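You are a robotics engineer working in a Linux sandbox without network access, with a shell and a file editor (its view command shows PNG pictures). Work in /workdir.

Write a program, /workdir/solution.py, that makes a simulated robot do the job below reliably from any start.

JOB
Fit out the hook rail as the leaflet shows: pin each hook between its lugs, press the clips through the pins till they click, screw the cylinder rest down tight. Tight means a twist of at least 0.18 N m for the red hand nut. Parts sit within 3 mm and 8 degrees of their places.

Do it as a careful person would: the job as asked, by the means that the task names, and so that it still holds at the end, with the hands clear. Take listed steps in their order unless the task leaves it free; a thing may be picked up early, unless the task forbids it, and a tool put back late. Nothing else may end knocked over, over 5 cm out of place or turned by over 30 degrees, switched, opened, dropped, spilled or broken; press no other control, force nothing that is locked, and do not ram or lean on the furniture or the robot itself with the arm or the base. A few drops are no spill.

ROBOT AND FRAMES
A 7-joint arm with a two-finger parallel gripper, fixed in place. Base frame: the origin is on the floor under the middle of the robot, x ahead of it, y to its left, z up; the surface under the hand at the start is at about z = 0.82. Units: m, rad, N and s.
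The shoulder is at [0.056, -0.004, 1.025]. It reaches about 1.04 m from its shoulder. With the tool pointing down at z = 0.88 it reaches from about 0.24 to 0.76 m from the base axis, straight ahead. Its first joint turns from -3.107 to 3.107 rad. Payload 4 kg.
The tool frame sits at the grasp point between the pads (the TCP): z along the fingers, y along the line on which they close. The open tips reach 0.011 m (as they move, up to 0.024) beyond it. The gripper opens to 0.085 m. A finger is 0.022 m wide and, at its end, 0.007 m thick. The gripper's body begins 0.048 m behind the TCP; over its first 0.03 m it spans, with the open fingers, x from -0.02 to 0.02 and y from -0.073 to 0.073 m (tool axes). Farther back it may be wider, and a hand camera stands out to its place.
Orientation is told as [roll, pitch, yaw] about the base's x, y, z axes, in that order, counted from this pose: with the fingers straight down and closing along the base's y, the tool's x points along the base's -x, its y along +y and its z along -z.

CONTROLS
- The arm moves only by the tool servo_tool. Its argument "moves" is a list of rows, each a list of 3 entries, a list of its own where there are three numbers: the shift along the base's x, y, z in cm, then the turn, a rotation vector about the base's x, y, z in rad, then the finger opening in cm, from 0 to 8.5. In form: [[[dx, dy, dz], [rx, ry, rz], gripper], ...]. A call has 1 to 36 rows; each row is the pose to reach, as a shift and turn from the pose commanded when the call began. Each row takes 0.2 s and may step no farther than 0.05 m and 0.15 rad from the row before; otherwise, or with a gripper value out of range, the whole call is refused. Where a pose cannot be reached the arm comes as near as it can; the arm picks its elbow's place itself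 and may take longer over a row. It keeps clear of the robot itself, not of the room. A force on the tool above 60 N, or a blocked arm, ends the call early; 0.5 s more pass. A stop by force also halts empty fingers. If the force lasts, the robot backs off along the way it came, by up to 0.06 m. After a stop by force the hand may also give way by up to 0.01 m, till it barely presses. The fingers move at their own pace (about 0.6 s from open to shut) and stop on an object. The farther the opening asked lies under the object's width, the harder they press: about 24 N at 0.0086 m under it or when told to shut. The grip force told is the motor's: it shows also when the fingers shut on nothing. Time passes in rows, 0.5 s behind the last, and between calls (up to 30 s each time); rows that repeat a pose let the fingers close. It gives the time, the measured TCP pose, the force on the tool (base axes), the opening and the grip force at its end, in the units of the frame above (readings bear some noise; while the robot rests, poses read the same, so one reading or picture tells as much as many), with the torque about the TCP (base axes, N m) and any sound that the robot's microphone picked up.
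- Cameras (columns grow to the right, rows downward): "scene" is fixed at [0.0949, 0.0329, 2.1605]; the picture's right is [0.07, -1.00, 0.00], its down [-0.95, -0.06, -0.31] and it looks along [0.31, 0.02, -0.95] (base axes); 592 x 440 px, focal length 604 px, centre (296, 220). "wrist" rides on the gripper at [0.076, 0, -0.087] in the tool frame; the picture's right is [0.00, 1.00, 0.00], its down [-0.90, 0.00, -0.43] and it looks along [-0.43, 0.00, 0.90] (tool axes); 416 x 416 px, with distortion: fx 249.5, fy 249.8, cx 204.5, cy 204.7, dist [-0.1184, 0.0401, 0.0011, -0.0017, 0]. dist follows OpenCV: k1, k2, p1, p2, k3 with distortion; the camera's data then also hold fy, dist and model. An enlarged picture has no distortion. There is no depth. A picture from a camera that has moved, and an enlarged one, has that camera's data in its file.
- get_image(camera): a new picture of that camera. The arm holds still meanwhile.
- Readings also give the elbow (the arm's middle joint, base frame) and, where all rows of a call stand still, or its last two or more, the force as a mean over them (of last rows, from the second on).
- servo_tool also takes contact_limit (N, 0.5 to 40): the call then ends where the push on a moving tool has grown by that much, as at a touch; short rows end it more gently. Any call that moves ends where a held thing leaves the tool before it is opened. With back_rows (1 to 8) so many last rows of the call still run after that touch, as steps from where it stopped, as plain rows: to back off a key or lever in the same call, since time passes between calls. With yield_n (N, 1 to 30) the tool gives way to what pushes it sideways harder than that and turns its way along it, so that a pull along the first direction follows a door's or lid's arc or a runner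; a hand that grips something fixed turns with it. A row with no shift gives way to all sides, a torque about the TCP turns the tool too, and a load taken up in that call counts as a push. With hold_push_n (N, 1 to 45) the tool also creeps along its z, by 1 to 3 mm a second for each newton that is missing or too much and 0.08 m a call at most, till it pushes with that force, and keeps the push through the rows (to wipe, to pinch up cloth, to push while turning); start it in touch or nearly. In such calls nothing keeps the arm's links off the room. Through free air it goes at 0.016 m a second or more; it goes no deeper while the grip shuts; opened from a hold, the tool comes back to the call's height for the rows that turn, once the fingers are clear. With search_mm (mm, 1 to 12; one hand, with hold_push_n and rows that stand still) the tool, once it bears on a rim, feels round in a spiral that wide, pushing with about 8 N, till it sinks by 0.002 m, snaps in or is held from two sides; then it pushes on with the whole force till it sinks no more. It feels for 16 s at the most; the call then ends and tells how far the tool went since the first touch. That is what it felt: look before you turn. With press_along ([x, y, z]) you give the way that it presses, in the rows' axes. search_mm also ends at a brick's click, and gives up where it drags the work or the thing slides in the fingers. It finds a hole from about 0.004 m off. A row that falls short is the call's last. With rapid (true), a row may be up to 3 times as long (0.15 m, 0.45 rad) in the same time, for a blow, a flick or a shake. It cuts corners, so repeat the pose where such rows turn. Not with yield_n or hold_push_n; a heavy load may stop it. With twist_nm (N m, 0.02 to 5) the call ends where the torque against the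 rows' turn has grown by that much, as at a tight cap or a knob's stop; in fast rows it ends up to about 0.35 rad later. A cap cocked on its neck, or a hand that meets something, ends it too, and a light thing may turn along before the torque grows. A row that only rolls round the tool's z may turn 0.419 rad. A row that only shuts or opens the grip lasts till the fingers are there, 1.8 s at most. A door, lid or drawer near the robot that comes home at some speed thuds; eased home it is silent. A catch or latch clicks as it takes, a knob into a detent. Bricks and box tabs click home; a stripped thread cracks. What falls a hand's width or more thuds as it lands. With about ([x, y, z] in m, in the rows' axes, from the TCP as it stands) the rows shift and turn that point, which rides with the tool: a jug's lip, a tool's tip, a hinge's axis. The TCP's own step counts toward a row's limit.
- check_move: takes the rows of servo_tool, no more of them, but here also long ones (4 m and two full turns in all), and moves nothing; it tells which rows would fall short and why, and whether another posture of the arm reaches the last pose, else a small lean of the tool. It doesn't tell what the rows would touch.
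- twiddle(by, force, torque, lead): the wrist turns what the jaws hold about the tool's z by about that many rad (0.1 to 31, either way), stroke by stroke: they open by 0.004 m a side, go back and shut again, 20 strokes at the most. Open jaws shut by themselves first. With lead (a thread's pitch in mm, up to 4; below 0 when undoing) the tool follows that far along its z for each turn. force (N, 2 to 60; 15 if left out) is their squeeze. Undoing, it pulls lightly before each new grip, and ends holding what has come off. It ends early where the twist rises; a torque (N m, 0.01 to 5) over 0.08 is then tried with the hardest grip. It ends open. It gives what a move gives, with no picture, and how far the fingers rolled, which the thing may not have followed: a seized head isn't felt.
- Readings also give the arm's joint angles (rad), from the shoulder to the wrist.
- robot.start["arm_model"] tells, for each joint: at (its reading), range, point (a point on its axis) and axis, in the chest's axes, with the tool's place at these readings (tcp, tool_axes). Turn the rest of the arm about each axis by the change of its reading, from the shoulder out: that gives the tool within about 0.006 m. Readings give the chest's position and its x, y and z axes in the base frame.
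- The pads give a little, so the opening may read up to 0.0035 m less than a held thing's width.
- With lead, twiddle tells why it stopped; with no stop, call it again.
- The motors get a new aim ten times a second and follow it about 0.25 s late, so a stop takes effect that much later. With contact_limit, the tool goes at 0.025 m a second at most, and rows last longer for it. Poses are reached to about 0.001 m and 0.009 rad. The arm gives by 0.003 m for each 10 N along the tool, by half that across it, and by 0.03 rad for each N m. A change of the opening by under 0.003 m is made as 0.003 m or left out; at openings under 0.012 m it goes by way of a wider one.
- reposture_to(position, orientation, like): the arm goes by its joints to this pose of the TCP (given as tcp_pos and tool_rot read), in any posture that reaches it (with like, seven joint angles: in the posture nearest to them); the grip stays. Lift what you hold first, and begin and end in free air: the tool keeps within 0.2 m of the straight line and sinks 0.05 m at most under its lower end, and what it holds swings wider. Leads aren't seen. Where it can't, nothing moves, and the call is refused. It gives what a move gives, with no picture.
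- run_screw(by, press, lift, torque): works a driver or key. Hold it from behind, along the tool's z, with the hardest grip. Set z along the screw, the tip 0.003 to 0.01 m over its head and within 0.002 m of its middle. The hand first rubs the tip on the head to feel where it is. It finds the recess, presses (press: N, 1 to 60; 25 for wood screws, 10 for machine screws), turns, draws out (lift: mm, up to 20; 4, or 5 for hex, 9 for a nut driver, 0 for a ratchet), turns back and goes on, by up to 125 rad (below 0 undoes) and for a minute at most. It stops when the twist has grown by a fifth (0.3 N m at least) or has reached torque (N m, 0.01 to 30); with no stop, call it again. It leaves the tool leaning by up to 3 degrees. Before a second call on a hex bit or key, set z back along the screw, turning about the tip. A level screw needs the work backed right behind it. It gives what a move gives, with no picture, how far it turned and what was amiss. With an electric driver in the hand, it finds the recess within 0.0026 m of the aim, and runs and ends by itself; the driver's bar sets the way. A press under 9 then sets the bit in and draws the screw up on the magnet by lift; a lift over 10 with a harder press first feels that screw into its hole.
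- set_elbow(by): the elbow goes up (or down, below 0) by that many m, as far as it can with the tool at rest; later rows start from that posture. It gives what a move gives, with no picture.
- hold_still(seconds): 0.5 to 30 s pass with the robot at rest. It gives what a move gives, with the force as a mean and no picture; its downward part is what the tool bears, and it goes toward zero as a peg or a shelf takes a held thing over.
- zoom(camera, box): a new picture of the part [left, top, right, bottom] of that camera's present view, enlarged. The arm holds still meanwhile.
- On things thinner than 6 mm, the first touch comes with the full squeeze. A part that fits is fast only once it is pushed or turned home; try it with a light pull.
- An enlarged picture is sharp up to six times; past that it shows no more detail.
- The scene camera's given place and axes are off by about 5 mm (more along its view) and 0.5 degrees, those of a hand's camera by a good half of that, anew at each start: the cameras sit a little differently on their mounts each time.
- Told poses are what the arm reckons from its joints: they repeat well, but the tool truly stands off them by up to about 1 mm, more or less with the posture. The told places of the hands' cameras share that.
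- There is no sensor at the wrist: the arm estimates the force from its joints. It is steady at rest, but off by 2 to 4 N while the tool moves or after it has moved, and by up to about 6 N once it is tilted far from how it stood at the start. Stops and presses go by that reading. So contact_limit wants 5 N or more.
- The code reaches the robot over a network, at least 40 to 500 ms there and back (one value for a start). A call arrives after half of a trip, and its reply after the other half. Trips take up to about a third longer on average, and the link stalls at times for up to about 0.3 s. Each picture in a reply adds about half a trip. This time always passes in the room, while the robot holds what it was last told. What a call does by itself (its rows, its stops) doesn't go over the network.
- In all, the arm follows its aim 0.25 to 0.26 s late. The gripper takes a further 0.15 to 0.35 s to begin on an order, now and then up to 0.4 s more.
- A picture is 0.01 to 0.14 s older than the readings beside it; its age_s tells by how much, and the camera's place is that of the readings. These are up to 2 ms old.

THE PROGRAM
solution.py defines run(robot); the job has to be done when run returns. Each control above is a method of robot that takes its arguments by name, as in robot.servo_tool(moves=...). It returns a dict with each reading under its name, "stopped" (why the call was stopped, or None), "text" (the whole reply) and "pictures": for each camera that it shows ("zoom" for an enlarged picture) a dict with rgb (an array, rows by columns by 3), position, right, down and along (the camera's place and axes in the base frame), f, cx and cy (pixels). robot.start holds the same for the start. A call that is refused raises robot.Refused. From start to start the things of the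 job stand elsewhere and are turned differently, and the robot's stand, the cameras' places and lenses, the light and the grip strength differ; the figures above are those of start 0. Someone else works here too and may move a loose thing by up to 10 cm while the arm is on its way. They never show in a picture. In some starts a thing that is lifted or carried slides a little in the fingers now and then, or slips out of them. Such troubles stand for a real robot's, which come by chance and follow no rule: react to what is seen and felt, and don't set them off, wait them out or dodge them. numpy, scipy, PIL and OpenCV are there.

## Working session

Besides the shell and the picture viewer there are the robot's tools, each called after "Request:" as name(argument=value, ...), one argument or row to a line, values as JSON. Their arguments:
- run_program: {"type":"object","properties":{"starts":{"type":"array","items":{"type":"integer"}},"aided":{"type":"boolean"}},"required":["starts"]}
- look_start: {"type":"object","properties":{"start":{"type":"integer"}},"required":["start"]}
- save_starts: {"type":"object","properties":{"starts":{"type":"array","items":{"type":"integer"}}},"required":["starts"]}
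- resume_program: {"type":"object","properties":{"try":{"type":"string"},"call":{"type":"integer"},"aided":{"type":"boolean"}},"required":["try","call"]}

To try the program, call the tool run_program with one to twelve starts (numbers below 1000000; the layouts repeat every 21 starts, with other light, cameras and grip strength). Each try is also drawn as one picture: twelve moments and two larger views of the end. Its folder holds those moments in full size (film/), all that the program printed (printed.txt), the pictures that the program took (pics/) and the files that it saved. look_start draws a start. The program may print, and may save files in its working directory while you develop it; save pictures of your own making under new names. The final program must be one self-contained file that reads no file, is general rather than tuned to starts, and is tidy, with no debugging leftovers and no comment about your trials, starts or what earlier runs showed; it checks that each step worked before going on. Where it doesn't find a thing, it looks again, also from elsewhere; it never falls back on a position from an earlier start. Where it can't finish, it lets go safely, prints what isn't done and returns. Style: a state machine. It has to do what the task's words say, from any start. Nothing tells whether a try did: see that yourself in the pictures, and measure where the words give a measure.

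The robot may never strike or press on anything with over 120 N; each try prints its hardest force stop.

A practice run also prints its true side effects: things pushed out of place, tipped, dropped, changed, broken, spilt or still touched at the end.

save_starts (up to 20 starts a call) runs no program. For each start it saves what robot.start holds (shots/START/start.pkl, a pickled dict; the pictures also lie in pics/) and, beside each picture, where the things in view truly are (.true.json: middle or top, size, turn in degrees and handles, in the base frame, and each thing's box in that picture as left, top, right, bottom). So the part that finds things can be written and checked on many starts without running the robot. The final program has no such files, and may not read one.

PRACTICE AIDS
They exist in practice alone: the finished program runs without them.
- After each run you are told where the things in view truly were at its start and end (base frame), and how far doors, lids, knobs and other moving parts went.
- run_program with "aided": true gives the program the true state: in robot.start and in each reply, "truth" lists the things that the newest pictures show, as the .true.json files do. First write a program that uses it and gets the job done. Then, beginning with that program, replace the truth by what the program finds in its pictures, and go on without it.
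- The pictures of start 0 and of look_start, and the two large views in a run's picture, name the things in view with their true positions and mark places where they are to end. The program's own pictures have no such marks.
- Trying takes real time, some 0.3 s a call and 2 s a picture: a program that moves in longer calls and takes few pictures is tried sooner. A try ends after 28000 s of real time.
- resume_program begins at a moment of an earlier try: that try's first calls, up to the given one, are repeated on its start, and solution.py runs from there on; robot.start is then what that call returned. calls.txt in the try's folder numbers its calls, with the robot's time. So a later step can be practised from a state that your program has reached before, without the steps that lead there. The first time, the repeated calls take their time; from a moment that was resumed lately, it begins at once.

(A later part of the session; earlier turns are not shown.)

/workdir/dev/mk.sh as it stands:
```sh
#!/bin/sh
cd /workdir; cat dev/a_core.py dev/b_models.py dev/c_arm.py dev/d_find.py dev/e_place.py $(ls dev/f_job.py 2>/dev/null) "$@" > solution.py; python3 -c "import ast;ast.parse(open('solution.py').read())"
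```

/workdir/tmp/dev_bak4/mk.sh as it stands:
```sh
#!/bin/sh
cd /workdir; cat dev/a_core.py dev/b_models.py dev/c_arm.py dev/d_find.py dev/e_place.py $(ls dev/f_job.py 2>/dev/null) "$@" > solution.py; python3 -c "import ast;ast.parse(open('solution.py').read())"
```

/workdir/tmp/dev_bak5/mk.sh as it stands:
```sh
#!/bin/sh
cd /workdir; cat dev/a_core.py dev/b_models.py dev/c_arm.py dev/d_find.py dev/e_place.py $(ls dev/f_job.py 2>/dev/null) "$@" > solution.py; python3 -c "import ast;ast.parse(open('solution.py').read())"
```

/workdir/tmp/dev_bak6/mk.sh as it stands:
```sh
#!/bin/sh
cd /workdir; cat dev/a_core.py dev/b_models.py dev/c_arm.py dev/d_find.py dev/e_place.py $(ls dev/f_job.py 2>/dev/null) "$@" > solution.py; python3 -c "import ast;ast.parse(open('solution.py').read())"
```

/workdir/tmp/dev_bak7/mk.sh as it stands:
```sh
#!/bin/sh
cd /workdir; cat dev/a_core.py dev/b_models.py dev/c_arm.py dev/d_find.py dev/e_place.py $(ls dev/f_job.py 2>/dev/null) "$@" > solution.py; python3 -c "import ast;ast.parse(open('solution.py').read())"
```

```bash
cd /workdir; cut -c1-170 runs/060_start38/log.txt | head -50; dev/mk.sh; grep -c "dev only" solution.py
```

```text
[357] == carry right clip t 739
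[358]   hold change (tool axes) [-0.17  0.24  0.23  0.81  0.47 -0.81] w 21.3 grip 30.9 q 0.63
[365]   hold change (tool axes) [-1.09 -0.03 -0.82 15.41  1.16 -2.85] w 20.0 grip 30.9 q 0.71
[367]   hold change (tool axes) [-0.18  0.1   0.01 -0.27 -0.3  -0.49] w 20.0 grip 30.7 q 0.69
[367]   fit RAIL [367] 0.66 682 d [-0.05 -0.44  0.01 -0.06 -0.08  0.02]
[367] == set_down right clip t 762
[369]   part vs goal [ 0.01 -1.13 -0.23 -0.3   0.11  0.13]
[369] == press right clip t 772
[370]   call servo_tool {} stop: None {} F [-2.69 -0.48 10.16] M [ 0.07 -0.34  0.18] w 20.0
[371]   call servo_tool {} stop: None {'heard': 'snap'} F [-3.91 -0.89 11.12] M [ 0.02 -0.43  0.17] w 20.0
[374] == check right clip t 781
[381] == judge right clip t 798
[381]   seat miss [-0.87 -0.54 -0.   -1.16  0.14 -0.35] fitted True
[381] peak MB 159 cpu 12
0
```

Request:
run_program(
  starts=[20,46,51,43,44,45],
)

```text
start 20: the program ran to its end; ended at 1836 s after 800 calls; force stops 0; side effects: none; picture: runs/061_start20/film.png
truly, at the start (base frame, m): cylinder hook middle [0.179, 0.541, 0.873], turned -43.0 degrees; clevis pin middle [0.541, 0.202, 0.845], turned 20.0 degrees; hose hook middle [0.131, 0.586, 0.865], turned -43.0 degrees; clevis pin middle [0.56, 0.15, 0.845], turned 20.0 degrees; cylinder rest middle [0.275, 0.347, 0.828], turned 151.0 degrees; red hand nut middle [0.633, 0.299, 0.83], turned -169.0 degrees; hook block middle [0.161, 0.57, 0.829], turned -43.0 degrees; leaflet middle [0.493, 0.577, 0.953], turned -63.0 degrees
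truly, at the end (base frame, m): cylinder hook middle [0.338, 0.464, 0.931], turned -45.0 degrees; clevis pin middle [0.346, 0.468, 0.901], turned -45.0 degrees; hose hook middle [0.131, 0.586, 0.865], turned -43.0 degrees; clevis pin middle [0.541, 0.166, 0.845], turned 21.0 degrees; cylinder rest middle [0.275, 0.347, 0.828], turned 151.0 degrees; hitch clip middle [0.586, 0.09, 0.829], turned -69.0 degrees; hitch clip middle [0.601, 0.13, 0.852], turned -69.0 degrees; red hand nut middle [0.633, 0.299, 0.83], turned -169.0 degrees; leaflet middle [0.493, 0.577, 0.953], turned -63.0 degrees; pin block middle [0.545, 0.168, 0.832], turned -69.0 degrees; hook block middle [0.161, 0.57, 0.829], turned -43.0 degrees
Trouble: the arm stopped (stopped in row 6: the held thing left the tool).
Trouble: the arm stopped (stopped in row 4: the held thing left the tool).
Trouble: the arm stopped (stopped in row 4: the held thing left the tool).
Trouble: the arm stopped (stopped in row 4: the held thing left the tool).
Trouble: the arm stopped (stopped in row 8: the held thing left the tool).
Trouble: the arm stopped (stopped in row 5: the held thing left the tool).
Trouble: there is no way to take the left clip.
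Trouble: there is no way to take the left clip.
Trouble: there is no way to take the left clip.
Trouble: there is no way to take the left clip.
Not done: left clip, hose hook, right pin, right clip, cylinder rest, hand nut.

start 46: the program ran to its end; ended at 1199 s after 444 calls; force stops 0; side effects: none; picture: runs/061_start46/film.png
truly, at the start (base frame, m): cylinder hook middle [0.671, 0.158, 0.873], turned -84.0 degrees; clevis pin middle [0.576, -0.196, 0.83], turned 92.0 degrees; hose hook middle [0.665, 0.224, 0.865], turned -84.0 degrees; clevis pin middle [0.554, -0.313, 0.845], turned -27.0 degrees; cylinder rest middle [0.563, -0.014, 0.828], turned -40.0 degrees; hitch clip middle [0.517, -0.355, 0.852], turned -117.0 degrees; hitch clip middle [0.567, -0.381, 0.852], turned -117.0 degrees; red hand nut middle [0.764, -0.331, 0.83], turned 38.0 degrees
truly, at the end (base frame, m): cylinder hook middle [0.666, 0.039, 0.931], turned -90.0 degrees; clevis pin middle [0.675, 0.036, 0.901], turned -89.0 degrees; hose hook middle [0.667, -0.17, 0.923], turned -89.0 degrees; clevis pin middle [0.675, -0.166, 0.901], turned 89.0 degrees; cylinder rest middle [0.659, -0.065, 0.894], turned -90.0 degrees; hitch clip middle [0.666, -0.152, 0.911], turned 89.0 degrees; hitch clip middle [0.685, 0.022, 0.91], turned -91.0 degrees; red hand nut middle [0.675, -0.065, 0.9], turned 68.0 degrees; leaflet middle [0.876, 0.001, 0.953], turned -85.0 degrees; hook block middle [0.676, 0.192, 0.829], turned -84.0 degrees; pin block middle [0.558, -0.315, 0.832], turned -117.0 degrees
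The hook rail is fitted out.

start 51: the program ran to its end; ended at 1240 s after 477 calls; force stops 0; side effects: none; picture: runs/061_start51/film.png
truly, at the start (base frame, m): cylinder hook middle [0.17, 0.59, 0.873], turned -33.0 degrees; clevis pin middle [0.522, 0.252, 0.828], turned 179.0 degrees; hose hook middle [0.115, 0.628, 0.865], turned -33.0 degrees; clevis pin middle [0.612, 0.177, 0.845], turned 35.0 degrees; cylinder rest middle [0.194, 0.384, 0.828], turned 97.0 degrees; red hand nut middle [0.368, 0.346, 0.83], turned -119.0 degrees; hook block middle [0.147, 0.616, 0.829], turned -33.0 degrees
truly, at the end (base frame, m): cylinder hook middle [0.302, 0.499, 0.931], turned -45.0 degrees; clevis pin middle [0.453, 0.36, 0.901], turned 134.0 degrees; hose hook middle [0.451, 0.353, 0.923], turned -45.0 degrees; clevis pin middle [0.31, 0.503, 0.901], turned -44.0 degrees; cylinder rest middle [0.37, 0.419, 0.894], turned -45.0 degrees; hitch clip middle [0.436, 0.363, 0.911], turned 135.0 degrees; hitch clip middle [0.328, 0.5, 0.91], turned -45.0 degrees; red hand nut middle [0.382, 0.431, 0.9], turned -81.0 degrees; leaflet middle [0.445, 0.623, 0.953], turned -42.0 degrees; hook block middle [0.147, 0.616, 0.829], turned -33.0 degrees
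Trouble: the left pin stuck 27 mm before its seat.
The hook rail is fitted out.

start 43: the program ran to its end; ended at 1767 s after 648 calls; force stops 0; side effects: none; picture: runs/061_start43/film.png
truly, at the start (base frame, m): cylinder hook middle [0.039, 0.536, 0.873], turned -47.0 degrees; clevis pin middle [0.345, 0.259, 0.832], turned 104.0 degrees; hose hook middle [-0.005, 0.585, 0.865], turned -47.0 degrees; clevis pin middle [0.436, 0.216, 0.845], turned 59.0 degrees; cylinder rest middle [0.191, 0.396, 0.828], turned 110.0 degrees; hitch clip middle [0.476, 0.176, 0.852], turned -31.0 degrees; hitch clip middle [0.505, 0.223, 0.852], turned -31.0 degrees; red hand nut middle [0.364, 0.353, 0.83], turned -61.0 degrees; hook block middle [0.023, 0.566, 0.829], turned -47.0 degrees
truly, at the end (base frame, m): cylinder hook middle [0.266, 0.534, 0.931], turned -45.0 degrees; clevis pin middle [0.418, 0.395, 0.901], turned 133.0 degrees; hose hook middle [0.415, 0.388, 0.923], turned -45.0 degrees; clevis pin middle [0.275, 0.539, 0.901], turned -45.0 degrees; cylinder rest middle [0.335, 0.456, 0.894], turned -45.0 degrees; hitch clip middle [0.402, 0.4, 0.911], turned 133.0 degrees; hitch clip middle [0.292, 0.536, 0.91], turned -45.0 degrees; red hand nut middle [0.346, 0.467, 0.9], turned -52.0 degrees; leaflet middle [0.515, 0.518, 0.953], turned -47.0 degrees; pin block middle [0.438, 0.219, 0.832], turned -31.0 degrees
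Trouble: the cylinder rest is no longer where it was.
Trouble: the arm stopped (stopped in row 7: the held thing left the tool).
Trouble: the hand nut is no longer where it was.
Trouble: the hand nut is no longer where it was.
The hook rail is fitted out.

start 44: the program ran to its end; ended at 898 s after 363 calls; force stops 0; side effects: none; picture: runs/061_start44/film.png
truly, at the start (base frame, m): cylinder hook middle [0.094, 0.512, 0.873], turned -83.0 degrees; clevis pin middle [0.448, 0.259, 0.83], turned 74.0 degrees; hose hook middle [0.088, 0.578, 0.865], turned -83.0 degrees; clevis pin middle [0.49, 0.155, 0.845], turned 25.0 degrees; cylinder rest middle [0.32, 0.387, 0.828], turned -80.0 degrees; hitch clip middle [0.501, 0.1, 0.852], turned -65.0 degrees; hitch clip middle [0.552, 0.124, 0.852], turned -65.0 degrees; red hand nut middle [0.388, 0.497, 0.83], turned 161.0 degrees; hook block middle [0.099, 0.546, 0.829], turned -83.0 degrees
truly, at the end (base frame, m): cylinder hook middle [0.302, 0.499, 0.931], turned -45.0 degrees; clevis pin middle [0.31, 0.503, 0.901], turned -44.0 degrees; hose hook middle [0.45, 0.352, 0.923], turned -45.0 degrees; clevis pin middle [0.453, 0.359, 0.901], turned 134.0 degrees; cylinder rest middle [0.37, 0.42, 0.894], turned -45.0 degrees; hitch clip middle [0.328, 0.5, 0.91], turned -45.0 degrees; hitch clip middle [0.436, 0.363, 0.91], turned 134.0 degrees; red hand nut middle [0.382, 0.431, 0.9], turned -171.0 degrees; leaflet middle [0.498, 0.613, 0.953], turned -52.0 degrees; pin block middle [0.494, 0.157, 0.832], turned -65.0 degrees; hook block middle [0.099, 0.546, 0.829], turned -83.0 degrees
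The hook rail is fitted out.

start 45: the program ran to its end; ended at 1034 s after 464 calls; force stops 0; side effects: none; picture: runs/061_start45/film.png
truly, at the start (base frame, m): cylinder hook middle [0.511, 0.427, 0.873], turned -53.0 degrees; clevis pin middle [0.67, -0.085, 0.845], turned -30.0 degrees; hose hook middle [0.473, 0.48, 0.865], turned -53.0 degrees; clevis pin middle [0.642, -0.132, 0.845], turned -30.0 degrees; cylinder rest middle [0.475, 0.164, 0.828], turned 45.0 degrees; hitch clip middle [0.602, -0.173, 0.852], turned -120.0 degrees; hitch clip middle [0.651, -0.201, 0.852], turned -120.0 degrees; red hand nut middle [0.683, 0.179, 0.83], turned -61.0 degrees; pin block middle [0.645, -0.134, 0.832], turned -120.0 degrees
truly, at the end (base frame, m): cylinder hook middle [0.616, 0.29, 0.931], turned -91.0 degrees; clevis pin middle [0.625, 0.287, 0.901], turned -92.0 degrees; hose hook middle [0.617, 0.081, 0.923], turned -90.0 degrees; clevis pin middle [0.625, 0.083, 0.901], turned 88.0 degrees; cylinder rest middle [0.609, 0.185, 0.894], turned -89.0 degrees; hitch clip middle [0.617, 0.098, 0.911], turned 87.0 degrees; hitch clip middle [0.634, 0.272, 0.911], turned -90.0 degrees; red hand nut middle [0.625, 0.185, 0.9], turned -127.0 degrees; leaflet middle [0.857, 0.228, 0.953], turned -92.0 degrees; hook block middle [0.498, 0.458, 0.829], turned -53.0 degrees; pin block middle [0.645, -0.134, 0.832], turned -120.0 degrees
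Trouble: the cylinder hook stuck 21 mm before its seat.
Trouble: the cylinder hook stuck 21 mm before its seat.
The hook rail is fitted out.
```

View /workdir/runs/061_start20/film.png

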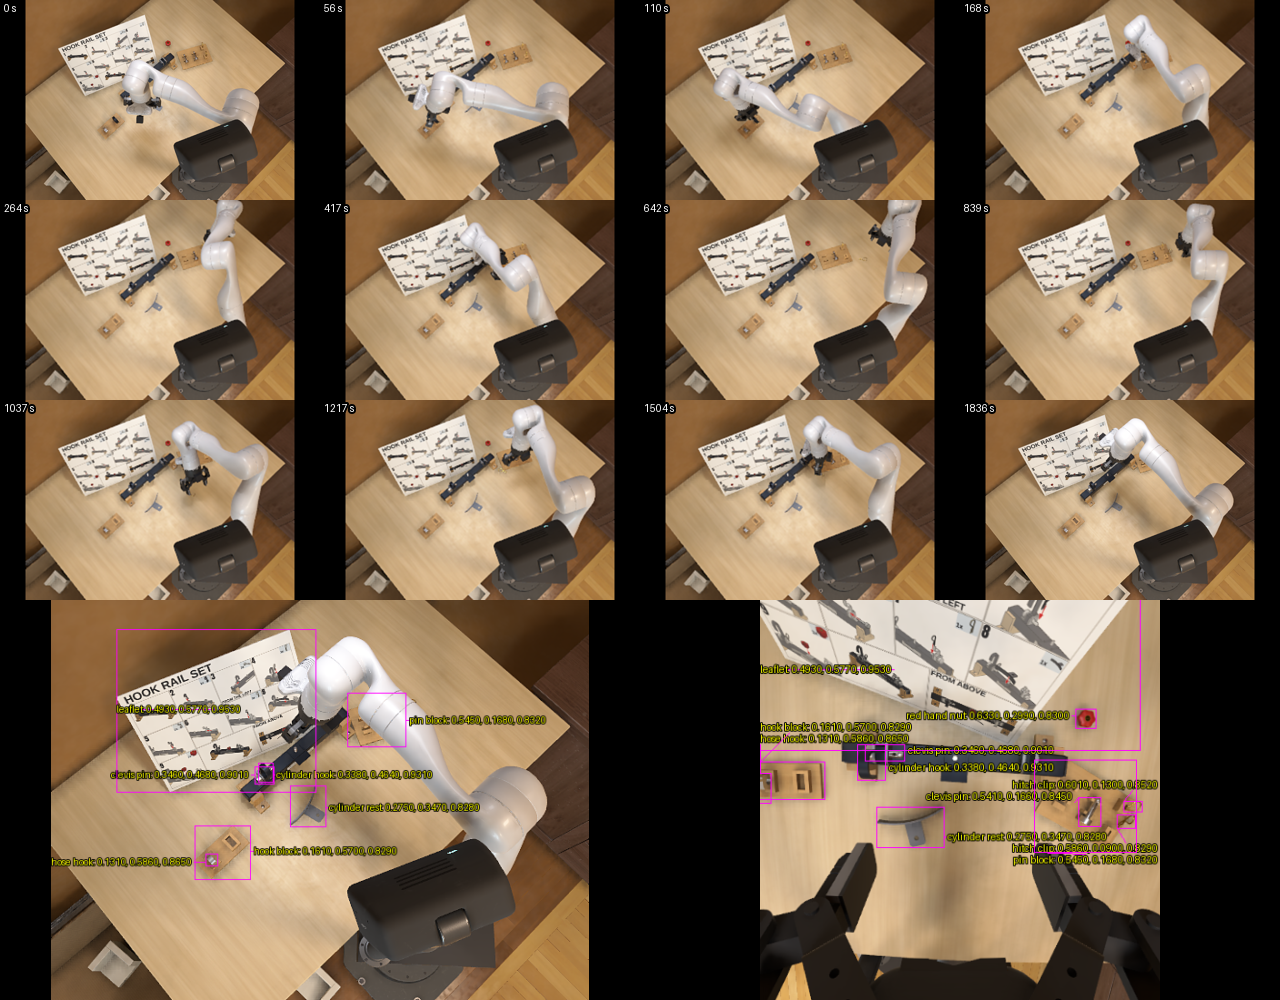

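```bash
cd /workdir; ls runs/061_start20 runs/061_start20/pics | head -150 | tr '\n' ' '; head -5 runs/061_start20/calls.txt; grep -v -E "servo_tool$|zoom$" runs/061_start20/calls.txt | head -40; cat tmp/lg.sh tmp/show.py
```

```text
runs/061_start20: calls.txt film film.png pics printed.txt solution.py  runs/061_start20/pics: 000_scene.json 000_scene.png 000_wrist.json 000_wrist.png 009_zoom.json 009_zoom.png 010_zoom.json 010_zoom.png 011_zoom.json 011_zoom.png 014_zoom.json 014_zoom.png 016_zoom.json 016_zoom.png 020_zoom.json 020_zoom.png 023_zoom.json 023_zoom.png 027_zoom.json 027_zoom.png 029_zoom.json 029_zoom.png 033_zoom.json 033_zoom.png 036_zoom.json 036_zoom.png 039_zoom.json 039_zoom.png 045_zoom.json 045_zoom.png 052_zoom.json 052_zoom.png 054_zoom.json 054_zoom.png 057_zoom.json 057_zoom.png 059_zoom.json 059_zoom.png 062_zoom.json 062_zoom.png 064_zoom.json 064_zoom.png 067_zoom.json 067_zoom.png 069_zoom.json 069_zoom.png 073_zoom.json 073_zoom.png 079_zoom.json 079_zoom.png 083_zoom.json 083_zoom.png 094_zoom.json 094_zoom.png 101_zoom.json 101_zoom.png 103_zoom.json 103_zoom.png 107_zoom.json 107_zoom.png 109_zoom.json 109_zoom.png 114_zoom.json 114_zoom.png 119_zoom.json 119_zoom.png 124_zoom.json 124_zoom.png 142_zoom.json 142_zoom.png 145_zoom.json 145_zoom.png 147_zoom.json 147_zoom.png 149_zoom.json 149_zoom.png 152_zoom.json 152_zoom.png 156_zoom.json 156_zoom.png 164_zoom.json 164_zoom.png 172_zoom.json 172_zoom.png 175_zoom.json 175_zoom.png 179_zoom.json 179_zoom.png 183_zoom.json 183_zoom.png 186_zoom.json 186_zoom.png 189_zoom.json 189_zoom.png 191_zoom.json 191_zoom.png 193_zoom.json 193_zoom.png 197_zoom.json 197_zoom.png 207_zoom.json 207_zoom.png 217_zoom.json 217_zoom.png 220_zoom.json 220_zoom.png 224_zoom.json 224_zoom.png 227_zoom.json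 227_zoom.png 230_zoom.json 230_zoom.png 232_zoom.json 232_zoom.png 234_zoom.json 234_zoom.png 236_zoom.json 236_zoom.png 241_zoom.json 241_zoom.png 250_zoom.json 250_zoom.png 255_zoom.json 255_zoom.png 268_zoom.json 268_zoom.png 270_zoom.json 270_zoom.png 275_zoom.json 275_zoom.png 283_zoom.json 283_zoom.png 288_zoom.json 288_zoom.png 291_zoom.json 291_zoom.png 296_zoom.json 296_zoom.png 303_zoom.json 303_zoom.png 306_zoom.json 1 1.6 s servo_tool
2 3.5 s servo_tool
3 5.2 s servo_tool
4 11.4 s reposture_to
5 12.6 s hold_still
4 11.4 s reposture_to
5 12.6 s hold_still
462 1047.9 s set_elbow
493 1117.2 s set_elbow
643 1487.3 s set_elbow
764 1763.5 s set_elbow
#!/bin/sh
# lg.sh RUN FROM TO [width]
d=$(ls -d /workdir/runs/$1 | tail -1); head -3000 $d/log.txt | grep -v "${V:-  fit \|== judge\|== check\|== set_down\|== carry\|== pick\|== recover}" | awk -F'[][]' -v a=$2 -v b=$3 '$2>=a && $2<=b' | sed 's/  */ /g; s/(tool axes) //; s/call servo_tool //; s/contact_limit/cl/; s/stop: None {} //; s/np.float64//g; s/ M \[[^]]*\]//' | cut -c1-${4:-130}
# usage: show.py nc scale run n1 n2- ... run n...   (suffix '-' = no overlay)
exec(open('/workdir/dev/tools.py').read())
ims=[]
for a in sys.argv[3:]:
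    if '_' in a:
        D=pickle.load(open(f'/workdir/runs/{a}/data.pkl','rb')); V={v['n']:v for v in D['views']}; continue
    n=min(V,key=lambda k:abs(k-int(a.rstrip('-')))); fs=[f for f in D['fits'] if n in f[0] and f[1] not in (None,'PADS')]
    fs=[f for f in fs if f[0]==fs[-1][0] and f[1]==fs[-1][1]] if a[-1]!='-' else []
    fs=[max(fs,key=lambda f:f[4])] if len(fs)>=16 else fs[-1:]
    ims.append(draw(revive(V[n]),[(globals()[f[1]].model,f[3]) for f in fs],float(sys.argv[2]),f'{n} '+' '.join(f'{f[1]} {f[4]:.2f}' for f in fs),gap=5))
sheet(ims,int(sys.argv[1]))
```

```bash
cd /workdir; cat > tmp/pics.py <<'E'
import sys,glob,cv2,numpy as np,os
run,a,b,nc,sz=sys.argv[1],*map(int,sys.argv[2:6])
fs=[f for f in sorted(glob.glob(f'/workdir/runs/{run}/pics/*_zoom.png')) if a<=int(os.path.basename(f).split('_')[0])<=b]
ims=[]
for f in fs:
    im=cv2.resize(cv2.imread(f),(sz,sz),interpolation=cv2.INTER_AREA); cv2.putText(im,os.path.basename(f).split('_')[0],(3,16),0,.55,(0,255,0),2); ims.append(im)
while len(ims)%nc: ims.append(ims[0]*0)
cv2.imwrite('/workdir/tmp/a.png',np.vstack([np.hstack(ims[i:i+nc]) for i in range(0,len(ims),nc)]))
E
python3 tmp/pics.py 061_start20 149 420 10 170; cp tmp/a.png tmp/a1.png; python3 tmp/pics.py 061_start20 421 800 10 170; cp tmp/a.png tmp/a2.png
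```

```text
(no output)
```

View /workdir/tmp/a1.png

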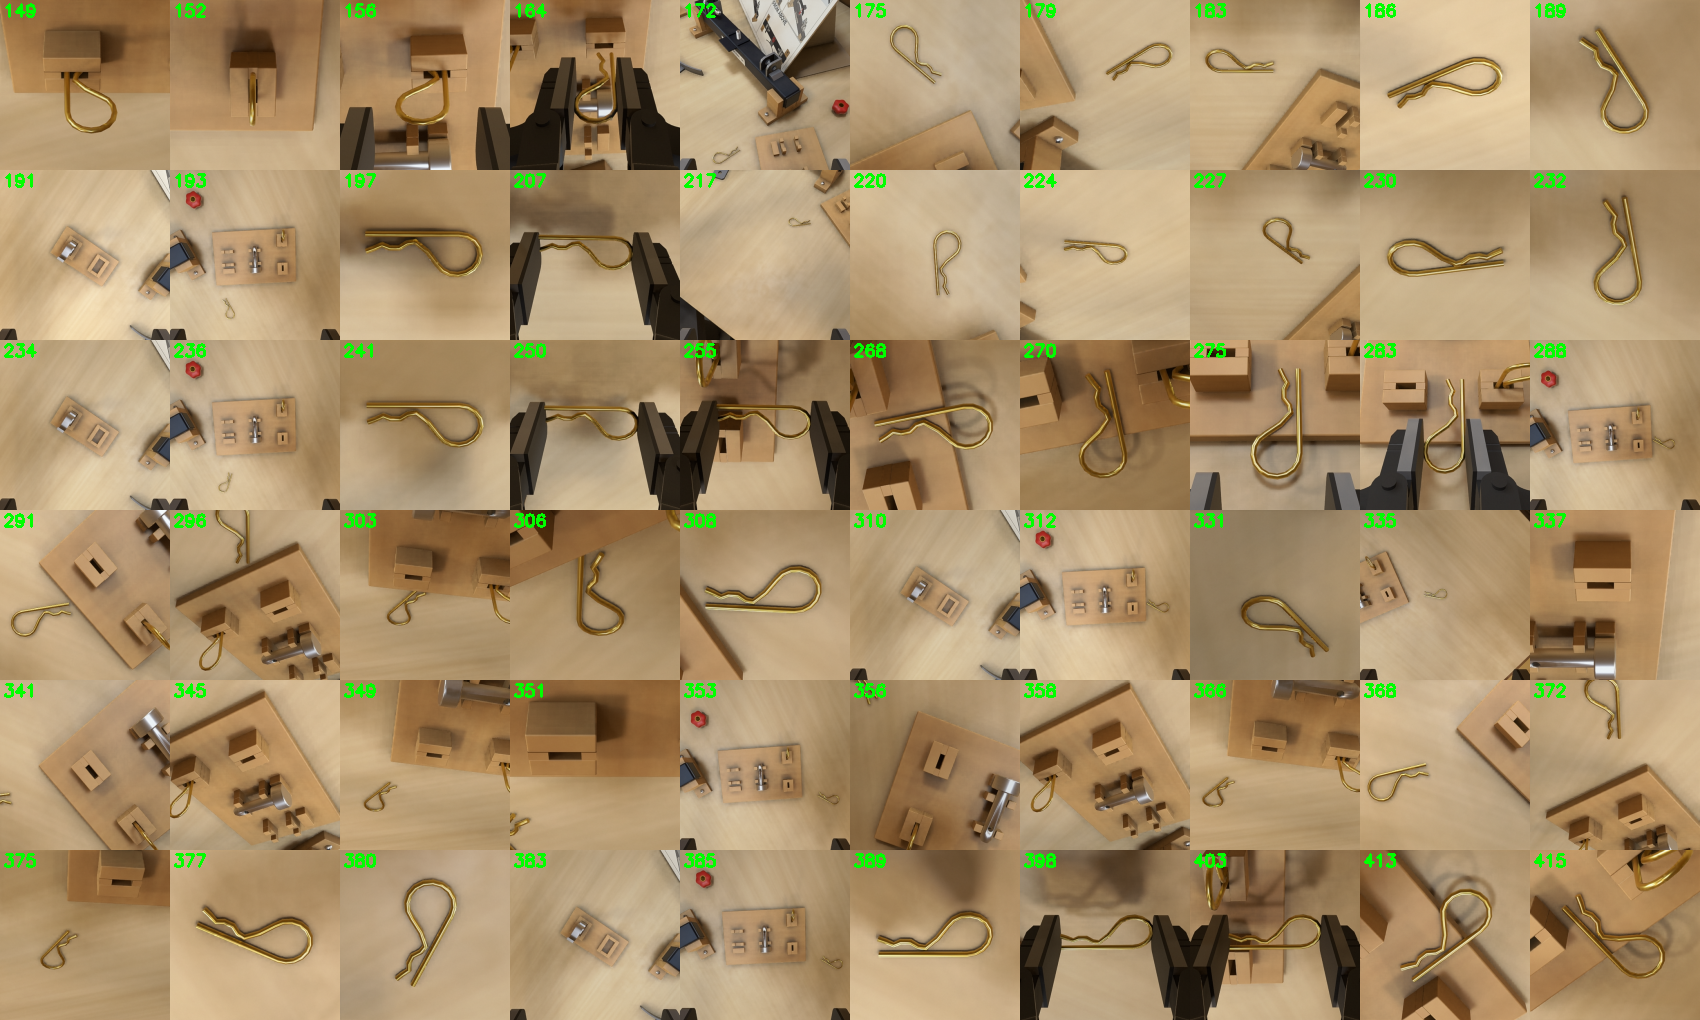

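View /workdir/tmp/a2.png

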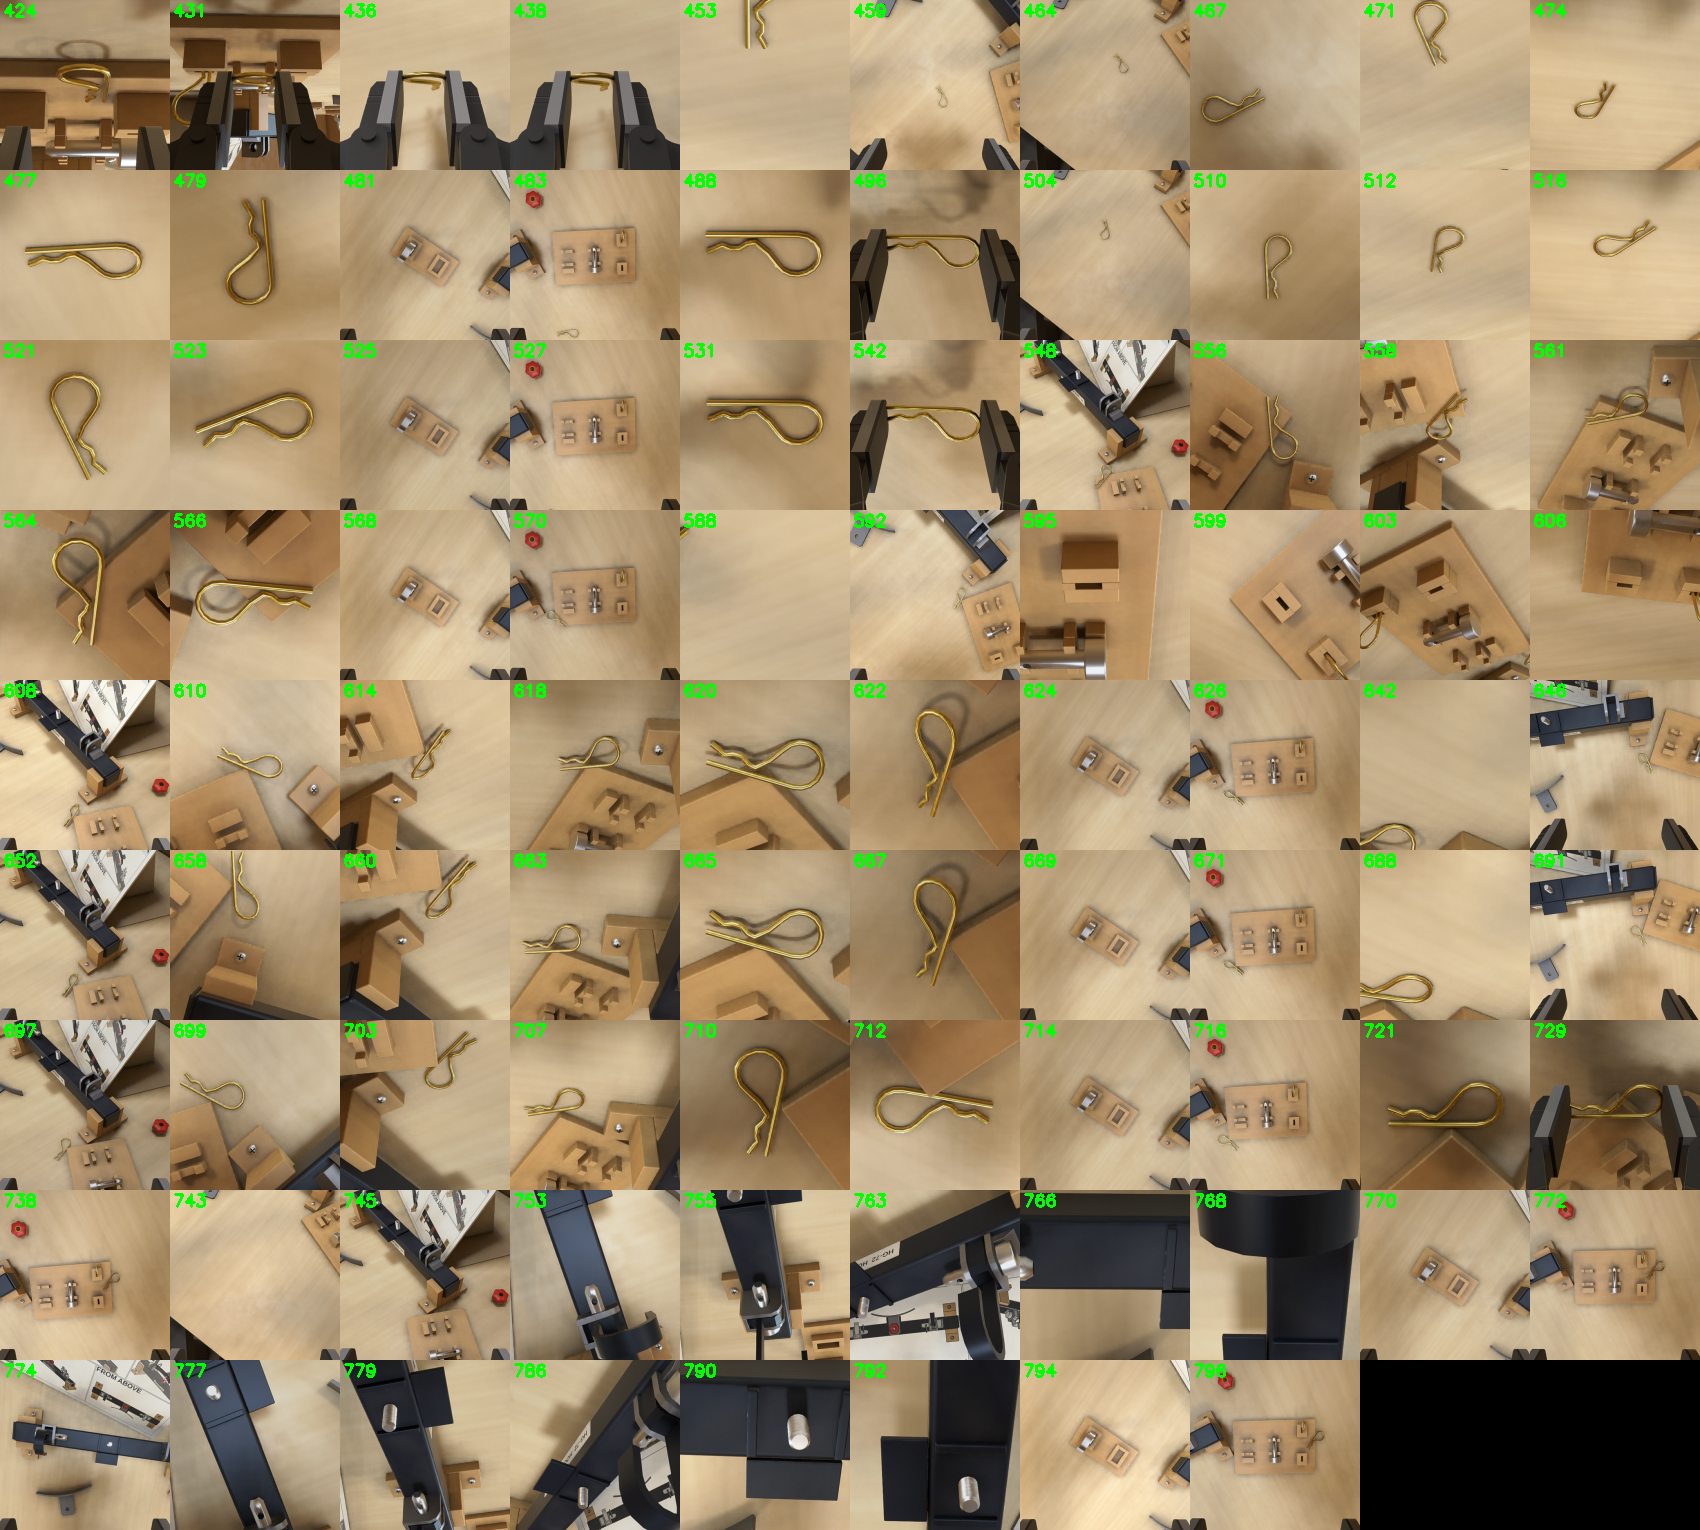

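```bash
cd /workdir; cp solution.py tmp/final_v1.py; dev/mk.sh dev/dbg.py; cat dev/d_find.py
```

```text
# ---------------------------------------------------------------- finding things from above
# A finish tells how a thing's log colour differs from what lies round it; None stands for any difference.

WOOD, STEEL, RED, GOLD, PAPER = np.array([[11, -11, 0], [-5, 0, 5], [2.2, -2.2, 0], [3, 1, -4], [-7, 0, 7]])


def covered(view, solids):
    """The pixels that the hand and the given solids (model, pose) cover."""
    mask = np.zeros(view.rgb.shape[:2], np.uint8)
    for model, T in [*view.occluders, *solids]:
        for triangle in np.clip(view.project(apply(T, model.corners)), -2e4, 2e4).round().astype(np.int32):
            cv2.fillConvexPoly(mask, triangle, 1)
    return cv2.dilate(mask, np.ones((3, 3), np.uint8)) > 0


def rim_pairs(model, lie, count=36):
    """Pairs of points just inside and outside the outline of a lying model, seen from above."""
    reach = np.clip(model.radius / 14, 2.5 * MM, 12 * MM)
    up = lie[2, :3]
    eye = model.centre + up * 5 + 0.01
    points, along, _ = model.edge_points(eye, model.radius / 60)
    across = unit(np.cross(along, up))
    points, across = np.vstack([points, points]), np.vstack([across, -across])
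    seen = ~model.hides(eye, points + up * 0.5 * MM)

    def within(distance):
        return model.hides(eye, points + across * distance + unit(points - eye) * 0.5)

    rim = np.flatnonzero(seen & within(-0.8 * MM) & ~within(0.6 * MM) & ~within(reach))
    depth = np.where(within(-reach) & within(-reach * 1.5), reach, 1.2 * MM)
    rim = rim[np.linspace(0, len(rim) - 1, count).astype(int)]
    return apply(lie, np.array([points - across * depth[:, None], points + across * reach])[:, rim]), reach


def search(view, model, lie, finish, hidden, count=3):
    """Likely poses, best first, of a model that lies on the table as `lie` does: a list of (score, pose)."""
    pairs, reach = rim_pairs(model, lie)
    middle = apply(lie, model.centre) * (1, 1, 0)
    pairs = (pairs - middle + Z * TABLE).astype(np.float32)
    pixel = view.pixel(view.on_level(view.size / 2, TABLE))
    step = max(reach, 1.5 * pixel)
    yaws = np.arange(0, 2 * np.pi, min(1.5 * step / model.radius, 20 * DEG))
    grid = np.mgrid[0:view.size[0]:step / pixel, 0:view.size[1]:step / pixel].reshape(2, -1).T
    grid = grid[view.ray(grid)[:, 2] < -0.5]
    spots = view.on_level(grid, TABLE + apply(lie, model.centre)[2])[:, :2]
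    axes = view.pose[:3, :3].astype(np.float32)

    def rate(trials, image, points):
        c, s = np.cos(trials[:, 2:, None]), np.sin(trials[:, 2:, None])
        x = c * points[..., 0] - s * points[..., 1] + trials[:, :1, None] - np.float32(view.eye[0])
        y = s * points[..., 0] + c * points[..., 1] + trials[:, 1:2, None] - np.float32(view.eye[1])
        z = points[..., 2] - np.float32(view.eye[2])
        u, v, depth = (x * a[0] + y * a[1] + z * a[2] for a in axes.T)
        column, row = (np.clip(q / depth * view.f + float(o) + 1.5, 0, n + 1).astype(np.int32)
                       for q, o, n in zip((u, v), view.centre, view.size))
        values = image[row, column]
        return np.nan_to_num(np.clip(values[:, 0] - values[:, 1], 0, 1), nan=0.3).mean(1)

    if finish is None:
        change = view.tone - np.log(cv2.medianBlur(view.rgb, int(20 * MM / pixel) * 2 + 1).astype(np.float32) + 25)
        likeness = np.minimum(np.hypot(change.mean(2) / 0.17, (change[..., 0] - change[..., 2]) / 0.1), 1.5)
    else:
        likeness = view.tone @ finish.astype(np.float32)
    soft, sharp = (np.pad(np.where(hidden, np.nan, cv2.GaussianBlur(likeness, (0, 0), blur)), 1, constant_values=np.nan)
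                   for blur in (0.35 * step / pixel, 0.4))
    trials = np.c_[np.tile(spots, (len(yaws), 1)), np.repeat(yaws, len(spots))].astype(np.float32)
    scores = np.concatenate([rate(part, soft, pairs[:, ::3]) for part in np.array_split(trials, len(yaws))])
    trials = trials[np.argsort(-scores)[:6000]]
    trials = trials[np.argsort(-rate(trials, soft, pairs))[:300]]
    random, size = np.random.default_rng(0), np.array([step, step, step / model.radius])
    for share in (0.5, 0.4, 0.3, 0.2, 0.1):
        moves = random.normal(size=(len(trials), 16, 3)) * size * share
        moves[:, 0] = 0
        near = (trials[:, None] + moves).astype(np.float32)
        scores = rate(near.reshape(-1, 3), sharp, pairs).reshape(len(trials), -1)
        trials, scores = near[np.arange(len(near)), scores.argmax(1)], scores.max(1)
    found = []
    while len(found) < count and scores.max() > 0.45:
        x, y, yaw = best = trials[scores.argmax()].astype(float)
        found.append((float(scores.max()), placed(x, y, TABLE, yaw) @ shift(*-middle) @ lie))
        scores[(np.linalg.norm(trials[:, :2] - best[:2], axis=1) < model.radius / 2) & (np.cos(trials[:, 2] - yaw) > 0)] = 0
    return found


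# ---------------------------------------------------------------- finding a thing that has fallen anyhow

def edge_maps(tone):
    """The steps in a picture across each of eight directions."""
    maps, (v, u) = [], np.mgrid[-5:6, -5:6]
    for a in np.arange(8) * np.pi / 8:
        across, along = u * np.cos(a) + v * np.sin(a), v * np.cos(a) - u * np.sin(a)
        kernel = across * np.exp(-across ** 2 / 1.3 - along ** 2 / 9)
        maps.append(contrast(cv2.filter2D(tone, -1, 2 * kernel / (kernel * across).sum())))
    return np.array(maps)


def new_edges(view, earlier, hidden, size):
    """Where a picture has edges that an earlier one from the same place had not: (length, pixel), longest first."""
    pixels = np.stack(np.meshgrid(*(np.arange(n) for n in view.size)), -1)
    old = edge_maps(sample(earlier.tone, earlier.project(view.on_level(pixels, TABLE + 20 * MM))))
    gain = (edge_maps(view.tone) - 1.4 * np.array([cv2.dilate(m, np.ones((5, 5), np.uint8)) for m in old])).max(0)
    fresh = np.clip(gain / 0.03 - 0.7, 0, 1) * (~hidden & view.inside(pixels, 8))
    pixel = view.pixel(view.on_level(view.size / 2, TABLE))
    blur = size / pixel / 2
    length, found = cv2.GaussianBlur(fresh, (0, 0), blur, borderType=cv2.BORDER_CONSTANT) * 2 * blur ** 2 * pixel, []
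    while len(found) < 3 and length.max() > 6 * MM:
        peak = np.unravel_index(length.argmax(), length.shape)[::-1]
        found.append((length.max(), np.array(peak)))
        length[np.linalg.norm(pixels - peak, axis=2) < 3 * blur] = 0
    return found


def explain(view, solids):
    """Marks the edges in a picture that belong to known solids, so that no other thing is matched with them."""
    marks = np.zeros(view.rgb.shape[:2], np.float32)
    for model, T in solids:
        others = [solid for solid in solids if solid[1] is not T]
        fit = Fit([view], model, T, spread(0.8, 0.8, 0.8, 0.2, 0.2, 0.4), others, 30, 2)
        for pixel in Outline(view, model, fit.pose, others, 2).pixels:
            cv2.circle(marks, pixel.round().astype(int).tolist(), 2, 1.0, -1)
    view.explained = marks


def cell_of(model):
    return max(model.radius / 12, 2 * MM)


@lru_cache(maxsize=None)
def sides_of(model, count=200, each=48):
    """Directions all round a model; for each, points on the edges seen from there, their ways, and the edges' length."""
    k = np.arange(count) + 0.5
    height, angle = 1 - 2 * k / count, k * np.pi * (3 - np.sqrt(5))
    directions, sides = np.c_[np.sqrt(1 - height ** 2)[:, None] * np.c_[np.cos(angle), np.sin(angle)], height], []
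    for direction in directions:
        eye = model.centre + direction * 0.22
        points, along, rim = model.edge_points(eye, model.radius / 40)
        seen = ~model.hides(eye, points) & (np.abs(along @ direction) < 0.95)
        points, along, rim = points[seen], along[seen], rim[seen]
        flat, way = np.cross(points, direction), unit(np.cross(along, direction))
        crowd = (np.linalg.norm(flat[:, None] - flat, axis=2) < 1.5 * cell_of(model)) & (np.abs(way @ way.T) > 0.9)
        weight = (0.5 + 0.5 * rim) / np.maximum(crowd.sum(1), 2 * cell_of(model) / (model.radius / 40))
        chosen = np.searchsorted(np.cumsum(weight), (np.arange(each) + 0.5) / each * weight.sum())
        sides.append((points[chosen] - model.centre, along[chosen], weight.sum()))
    return directions, *(np.array(column) for column in zip(*sides))


def attitudes(views, model, point, count=16):
    """Likely poses of a model near a point, however it is turned, by its edges in several pictures."""
    directions, points, ways, lengths = sides_of(model)
    ups = Rotation.from_rotvec(unit(np.cross(directions, Z)) * np.arccos(directions[:, 2:])).as_matrix()
    cell = cell_of(model)
    span = np.arange(-12, 13) * cell
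    centres = point + np.stack(np.meshgrid(span, span, span), -1).reshape(-1, 3)
    centres = centres[centres[:, 2] > TABLE - cell]

    def rater(view):
        """A function that scores rotations of the model, at all the centres, in one picture."""
        maps, size = edge_maps(view.tone), cell / view.pixel(point)
        crests = maps > 0.88 * cv2.dilate(maps.max(0), np.ones((3, 3), np.uint8))
        maps = [cv2.resize(cv2.dilate(m, np.ones((max(int(1.6 * size), 1),) * 2, np.uint8)), None, fx=1 / size, fy=1 / size,
                           interpolation=cv2.INTER_AREA) for m in strength_of(maps) * crests * (1 - 0.8 * view.explained)]
        moves = ((view.project(centres) - view.project(point)) / size).round().astype(int)
        reach = np.abs(moves).max()
        border = (reach + 1,) * 2
        maps = np.pad(np.array(maps) * 100, ((0, 0), border, border), constant_values=30).astype(np.int16)
        windows = np.lib.stride_tricks.sliding_window_view(maps, (2 * reach + 1,) * 2, (1, 2))

        def rate(R):
            side = (unit(view.eye - point) @ R @ directions.T).argmax(1)
            places = point + points[side] @ R.transpose(0, 2, 1)
            pixels = view.project(places)
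            tangent = view.project(places + ways[side] @ R.transpose(0, 2, 1) * 0.1 * MM) - pixels
            bins = np.round(np.arctan2(-tangent[..., 0], tangent[..., 1]) / np.pi * 8).astype(int) % 8
            cells = np.clip((pixels + 0.5) // size + 1, 0, np.array(windows.shape[2:0:-1]) - 1).astype(int)
            total = sum(windows[bins[:, k], cells[:, k, 1], cells[:, k, 0]] for k in range(bins.shape[1]))
            share = total / np.float32(100 * bins.shape[1]) - np.float32(0.3)
            return (share * lengths[side, None, None].astype(np.float32))[:, moves[:, 1] + reach, moves[:, 0] + reach]

        return rate

    raters, rated = [rater(view) for view in views], []
    for yaw in range(0, 360, 12):
        R = turn(Z * yaw * DEG)[:3, :3] @ ups
        scores = sum(rate(R) for rate in raters)
        depths = (R[:, 2] @ (model.points - model.centre).T).min(1)
        scores[centres[:, 2] < TABLE - 1.5 * cell - depths[:, None]] = -np.inf
        rated += zip(scores.max(1), centres[scores.argmax(1)], Rotation.from_matrix(R).as_rotvec())
    corners, found = cKDTree(model.points), []
    for _, centre, rotation in sorted(rated, key=lambda entry: -entry[0])[:600]:
        T = shift(*centre) @ turn(rotation) @ shift(*-model.centre)
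        if all(corners.query(apply(inv(S) @ T, model.points[::3]))[0].max() > model.radius / 4 for S in found):
            found.append(T)
            if len(found) == count:
                break
    return found


# ---------------------------------------------------------------- things, and keeping clear of them

def lowest(shape, T):
    return apply(T, shape.model.points)[:, 2].min()


def lying(shape, pitch=0, roll=0):
    """The pose of a shape that is turned by so many degrees and then rests on the level zero."""
    T = turn(Y * pitch * DEG) @ turn(X * roll * DEG)
    return shift(z=-lowest(shape, T)) @ T


class Thing:
    """Something on the table.

    lies are the ways it can rest on the table, and rests the groups of ways in which it may be put down to be taken
    anew, best first. homes are its places in its holder, and pose is where it is (None while that is not known).
    """

    def __init__(self, name, shape, finish=None, lies=(np.eye(4),), rests=([np.eye(4)],), holder=None, homes=(), pose=None):
        self.name, self.shape, self.finish, self.lies, self.rests = name, shape, finish, lies, rests
        self.holder, self.homes = holder, homes
        self.pose, self.last_seen = pose, None
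        self.misses = []
        self.fitted = False

    @property
    def centre(self):
        return apply(self.pose, self.shape.model.centre)

    def lose(self):
        if self.pose is not None:
            self.last_seen, self.pose = self.centre, None


class Obstacles:
    """The boxes of some things, and the level of what they stand on."""

    def __init__(self, things, floor=TABLE):
        self.floor = floor
        self.boxes = np.concatenate([np.zeros((0, 4, 4))] + [t.pose @ t.shape.boxes for t in things])
        self.halves = np.concatenate([np.zeros((0, 3))] + [t.shape.halves for t in things])
        self.extents = (np.abs(self.boxes[:, :3, :3]) * self.halves[:, None]).sum(2)

    def first_hit(self, eye, ray):
        """Where a ray meets the obstacles or else the floor."""
        start, way = (np.einsum("ni,nij->nj", v, self.boxes[:, :3, :3]) for v in (eye - self.boxes[:, :3, 3], ray[None]))
        ends = np.sort([(side * self.halves - start) / (way + 1e-12) for side in (-1, 1)], axis=0)
        near, far = ends[0].max(1), ends[1].min(1)
        return eye + ray * min([(self.floor - eye[2]) / ray[2], *near[near < far]])

    def clearance(self, shape, T, floor=None, far=20 * MM):
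        """How far a shape keeps from the obstacles and above a floor, up to `far`; below zero where it cuts them."""
        boxes = T @ shape.boxes
        extents = (np.abs(boxes[:, :3, :3]) * shape.halves[:, None]).sum(2)
        least = min(far, (boxes[:, 2, 3] - extents[:, 2]).min() - (self.floor if floor is None else floor))
        apart = self.boxes[:, :3, 3] - boxes[:, None, :3, 3]
        i, j = np.nonzero((np.abs(apart) < extents[:, None] + self.extents + far).all(2))
        if not len(i):
            return least
        A, B = boxes[i, :3, :3], self.boxes[j, :3, :3]
        a, b = A.transpose(0, 2, 1), B.transpose(0, 2, 1)
        axes = unit(np.concatenate([a, b, np.cross(a[:, :, None], b[:, None]).reshape(-1, 9, 3)], 1))
        gaps = (np.abs(axes @ apart[i, j, :, None]) - np.abs(axes @ A) @ shape.halves[i, :, None]
                - np.abs(axes @ B) @ self.halves[j, :, None])
        return min(least, np.where(np.linalg.norm(axes, axis=2) > 0.5, gaps[..., 0], -1).max(1).min())
```

Request:
run_program(
  starts=[20],
)

```text
start 20: the program ran to its end; ended at 1129 s after 448 calls; force stops 0; side effects: none; picture: runs/062_start20/film.png
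truly, at the start (base frame, m): cylinder hook middle [0.179, 0.541, 0.873], turned -43.0 degrees; clevis pin middle [0.541, 0.202, 0.845], turned 20.0 degrees; hose hook middle [0.131, 0.586, 0.865], turned -43.0 degrees; clevis pin middle [0.56, 0.15, 0.845], turned 20.0 degrees; cylinder rest middle [0.275, 0.347, 0.828], turned 151.0 degrees; red hand nut middle [0.633, 0.299, 0.83], turned -169.0 degrees; hook block middle [0.161, 0.57, 0.829], turned -43.0 degrees; leaflet middle [0.493, 0.577, 0.953], turned -63.0 degrees
truly, at the end (base frame, m): cylinder hook middle [0.337, 0.463, 0.931], turned -45.0 degrees; clevis pin middle [0.346, 0.468, 0.901], turned -44.0 degrees; hose hook middle [0.486, 0.316, 0.923], turned -45.0 degrees; clevis pin middle [0.489, 0.324, 0.901], turned 133.0 degrees; cylinder rest middle [0.405, 0.384, 0.894], turned -45.0 degrees; hitch clip middle [0.473, 0.328, 0.911], turned 134.0 degrees; hitch clip middle [0.363, 0.465, 0.91], turned -45.0 degrees; red hand nut middle [0.417, 0.396, 0.9], turned 54.0 degrees; leaflet middle [0.493, 0.577, 0.953], turned -63.0 degrees; pin block middle [0.563, 0.152, 0.832], turned -70.0 degrees; hook block middle [0.161, 0.57, 0.829], turned -43.0 degrees
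Trouble: the arm stopped (stopped in row 1: the held thing left the tool).
Trouble: the cylinder rest is no longer where it was.
The hook rail is fitted out.
```

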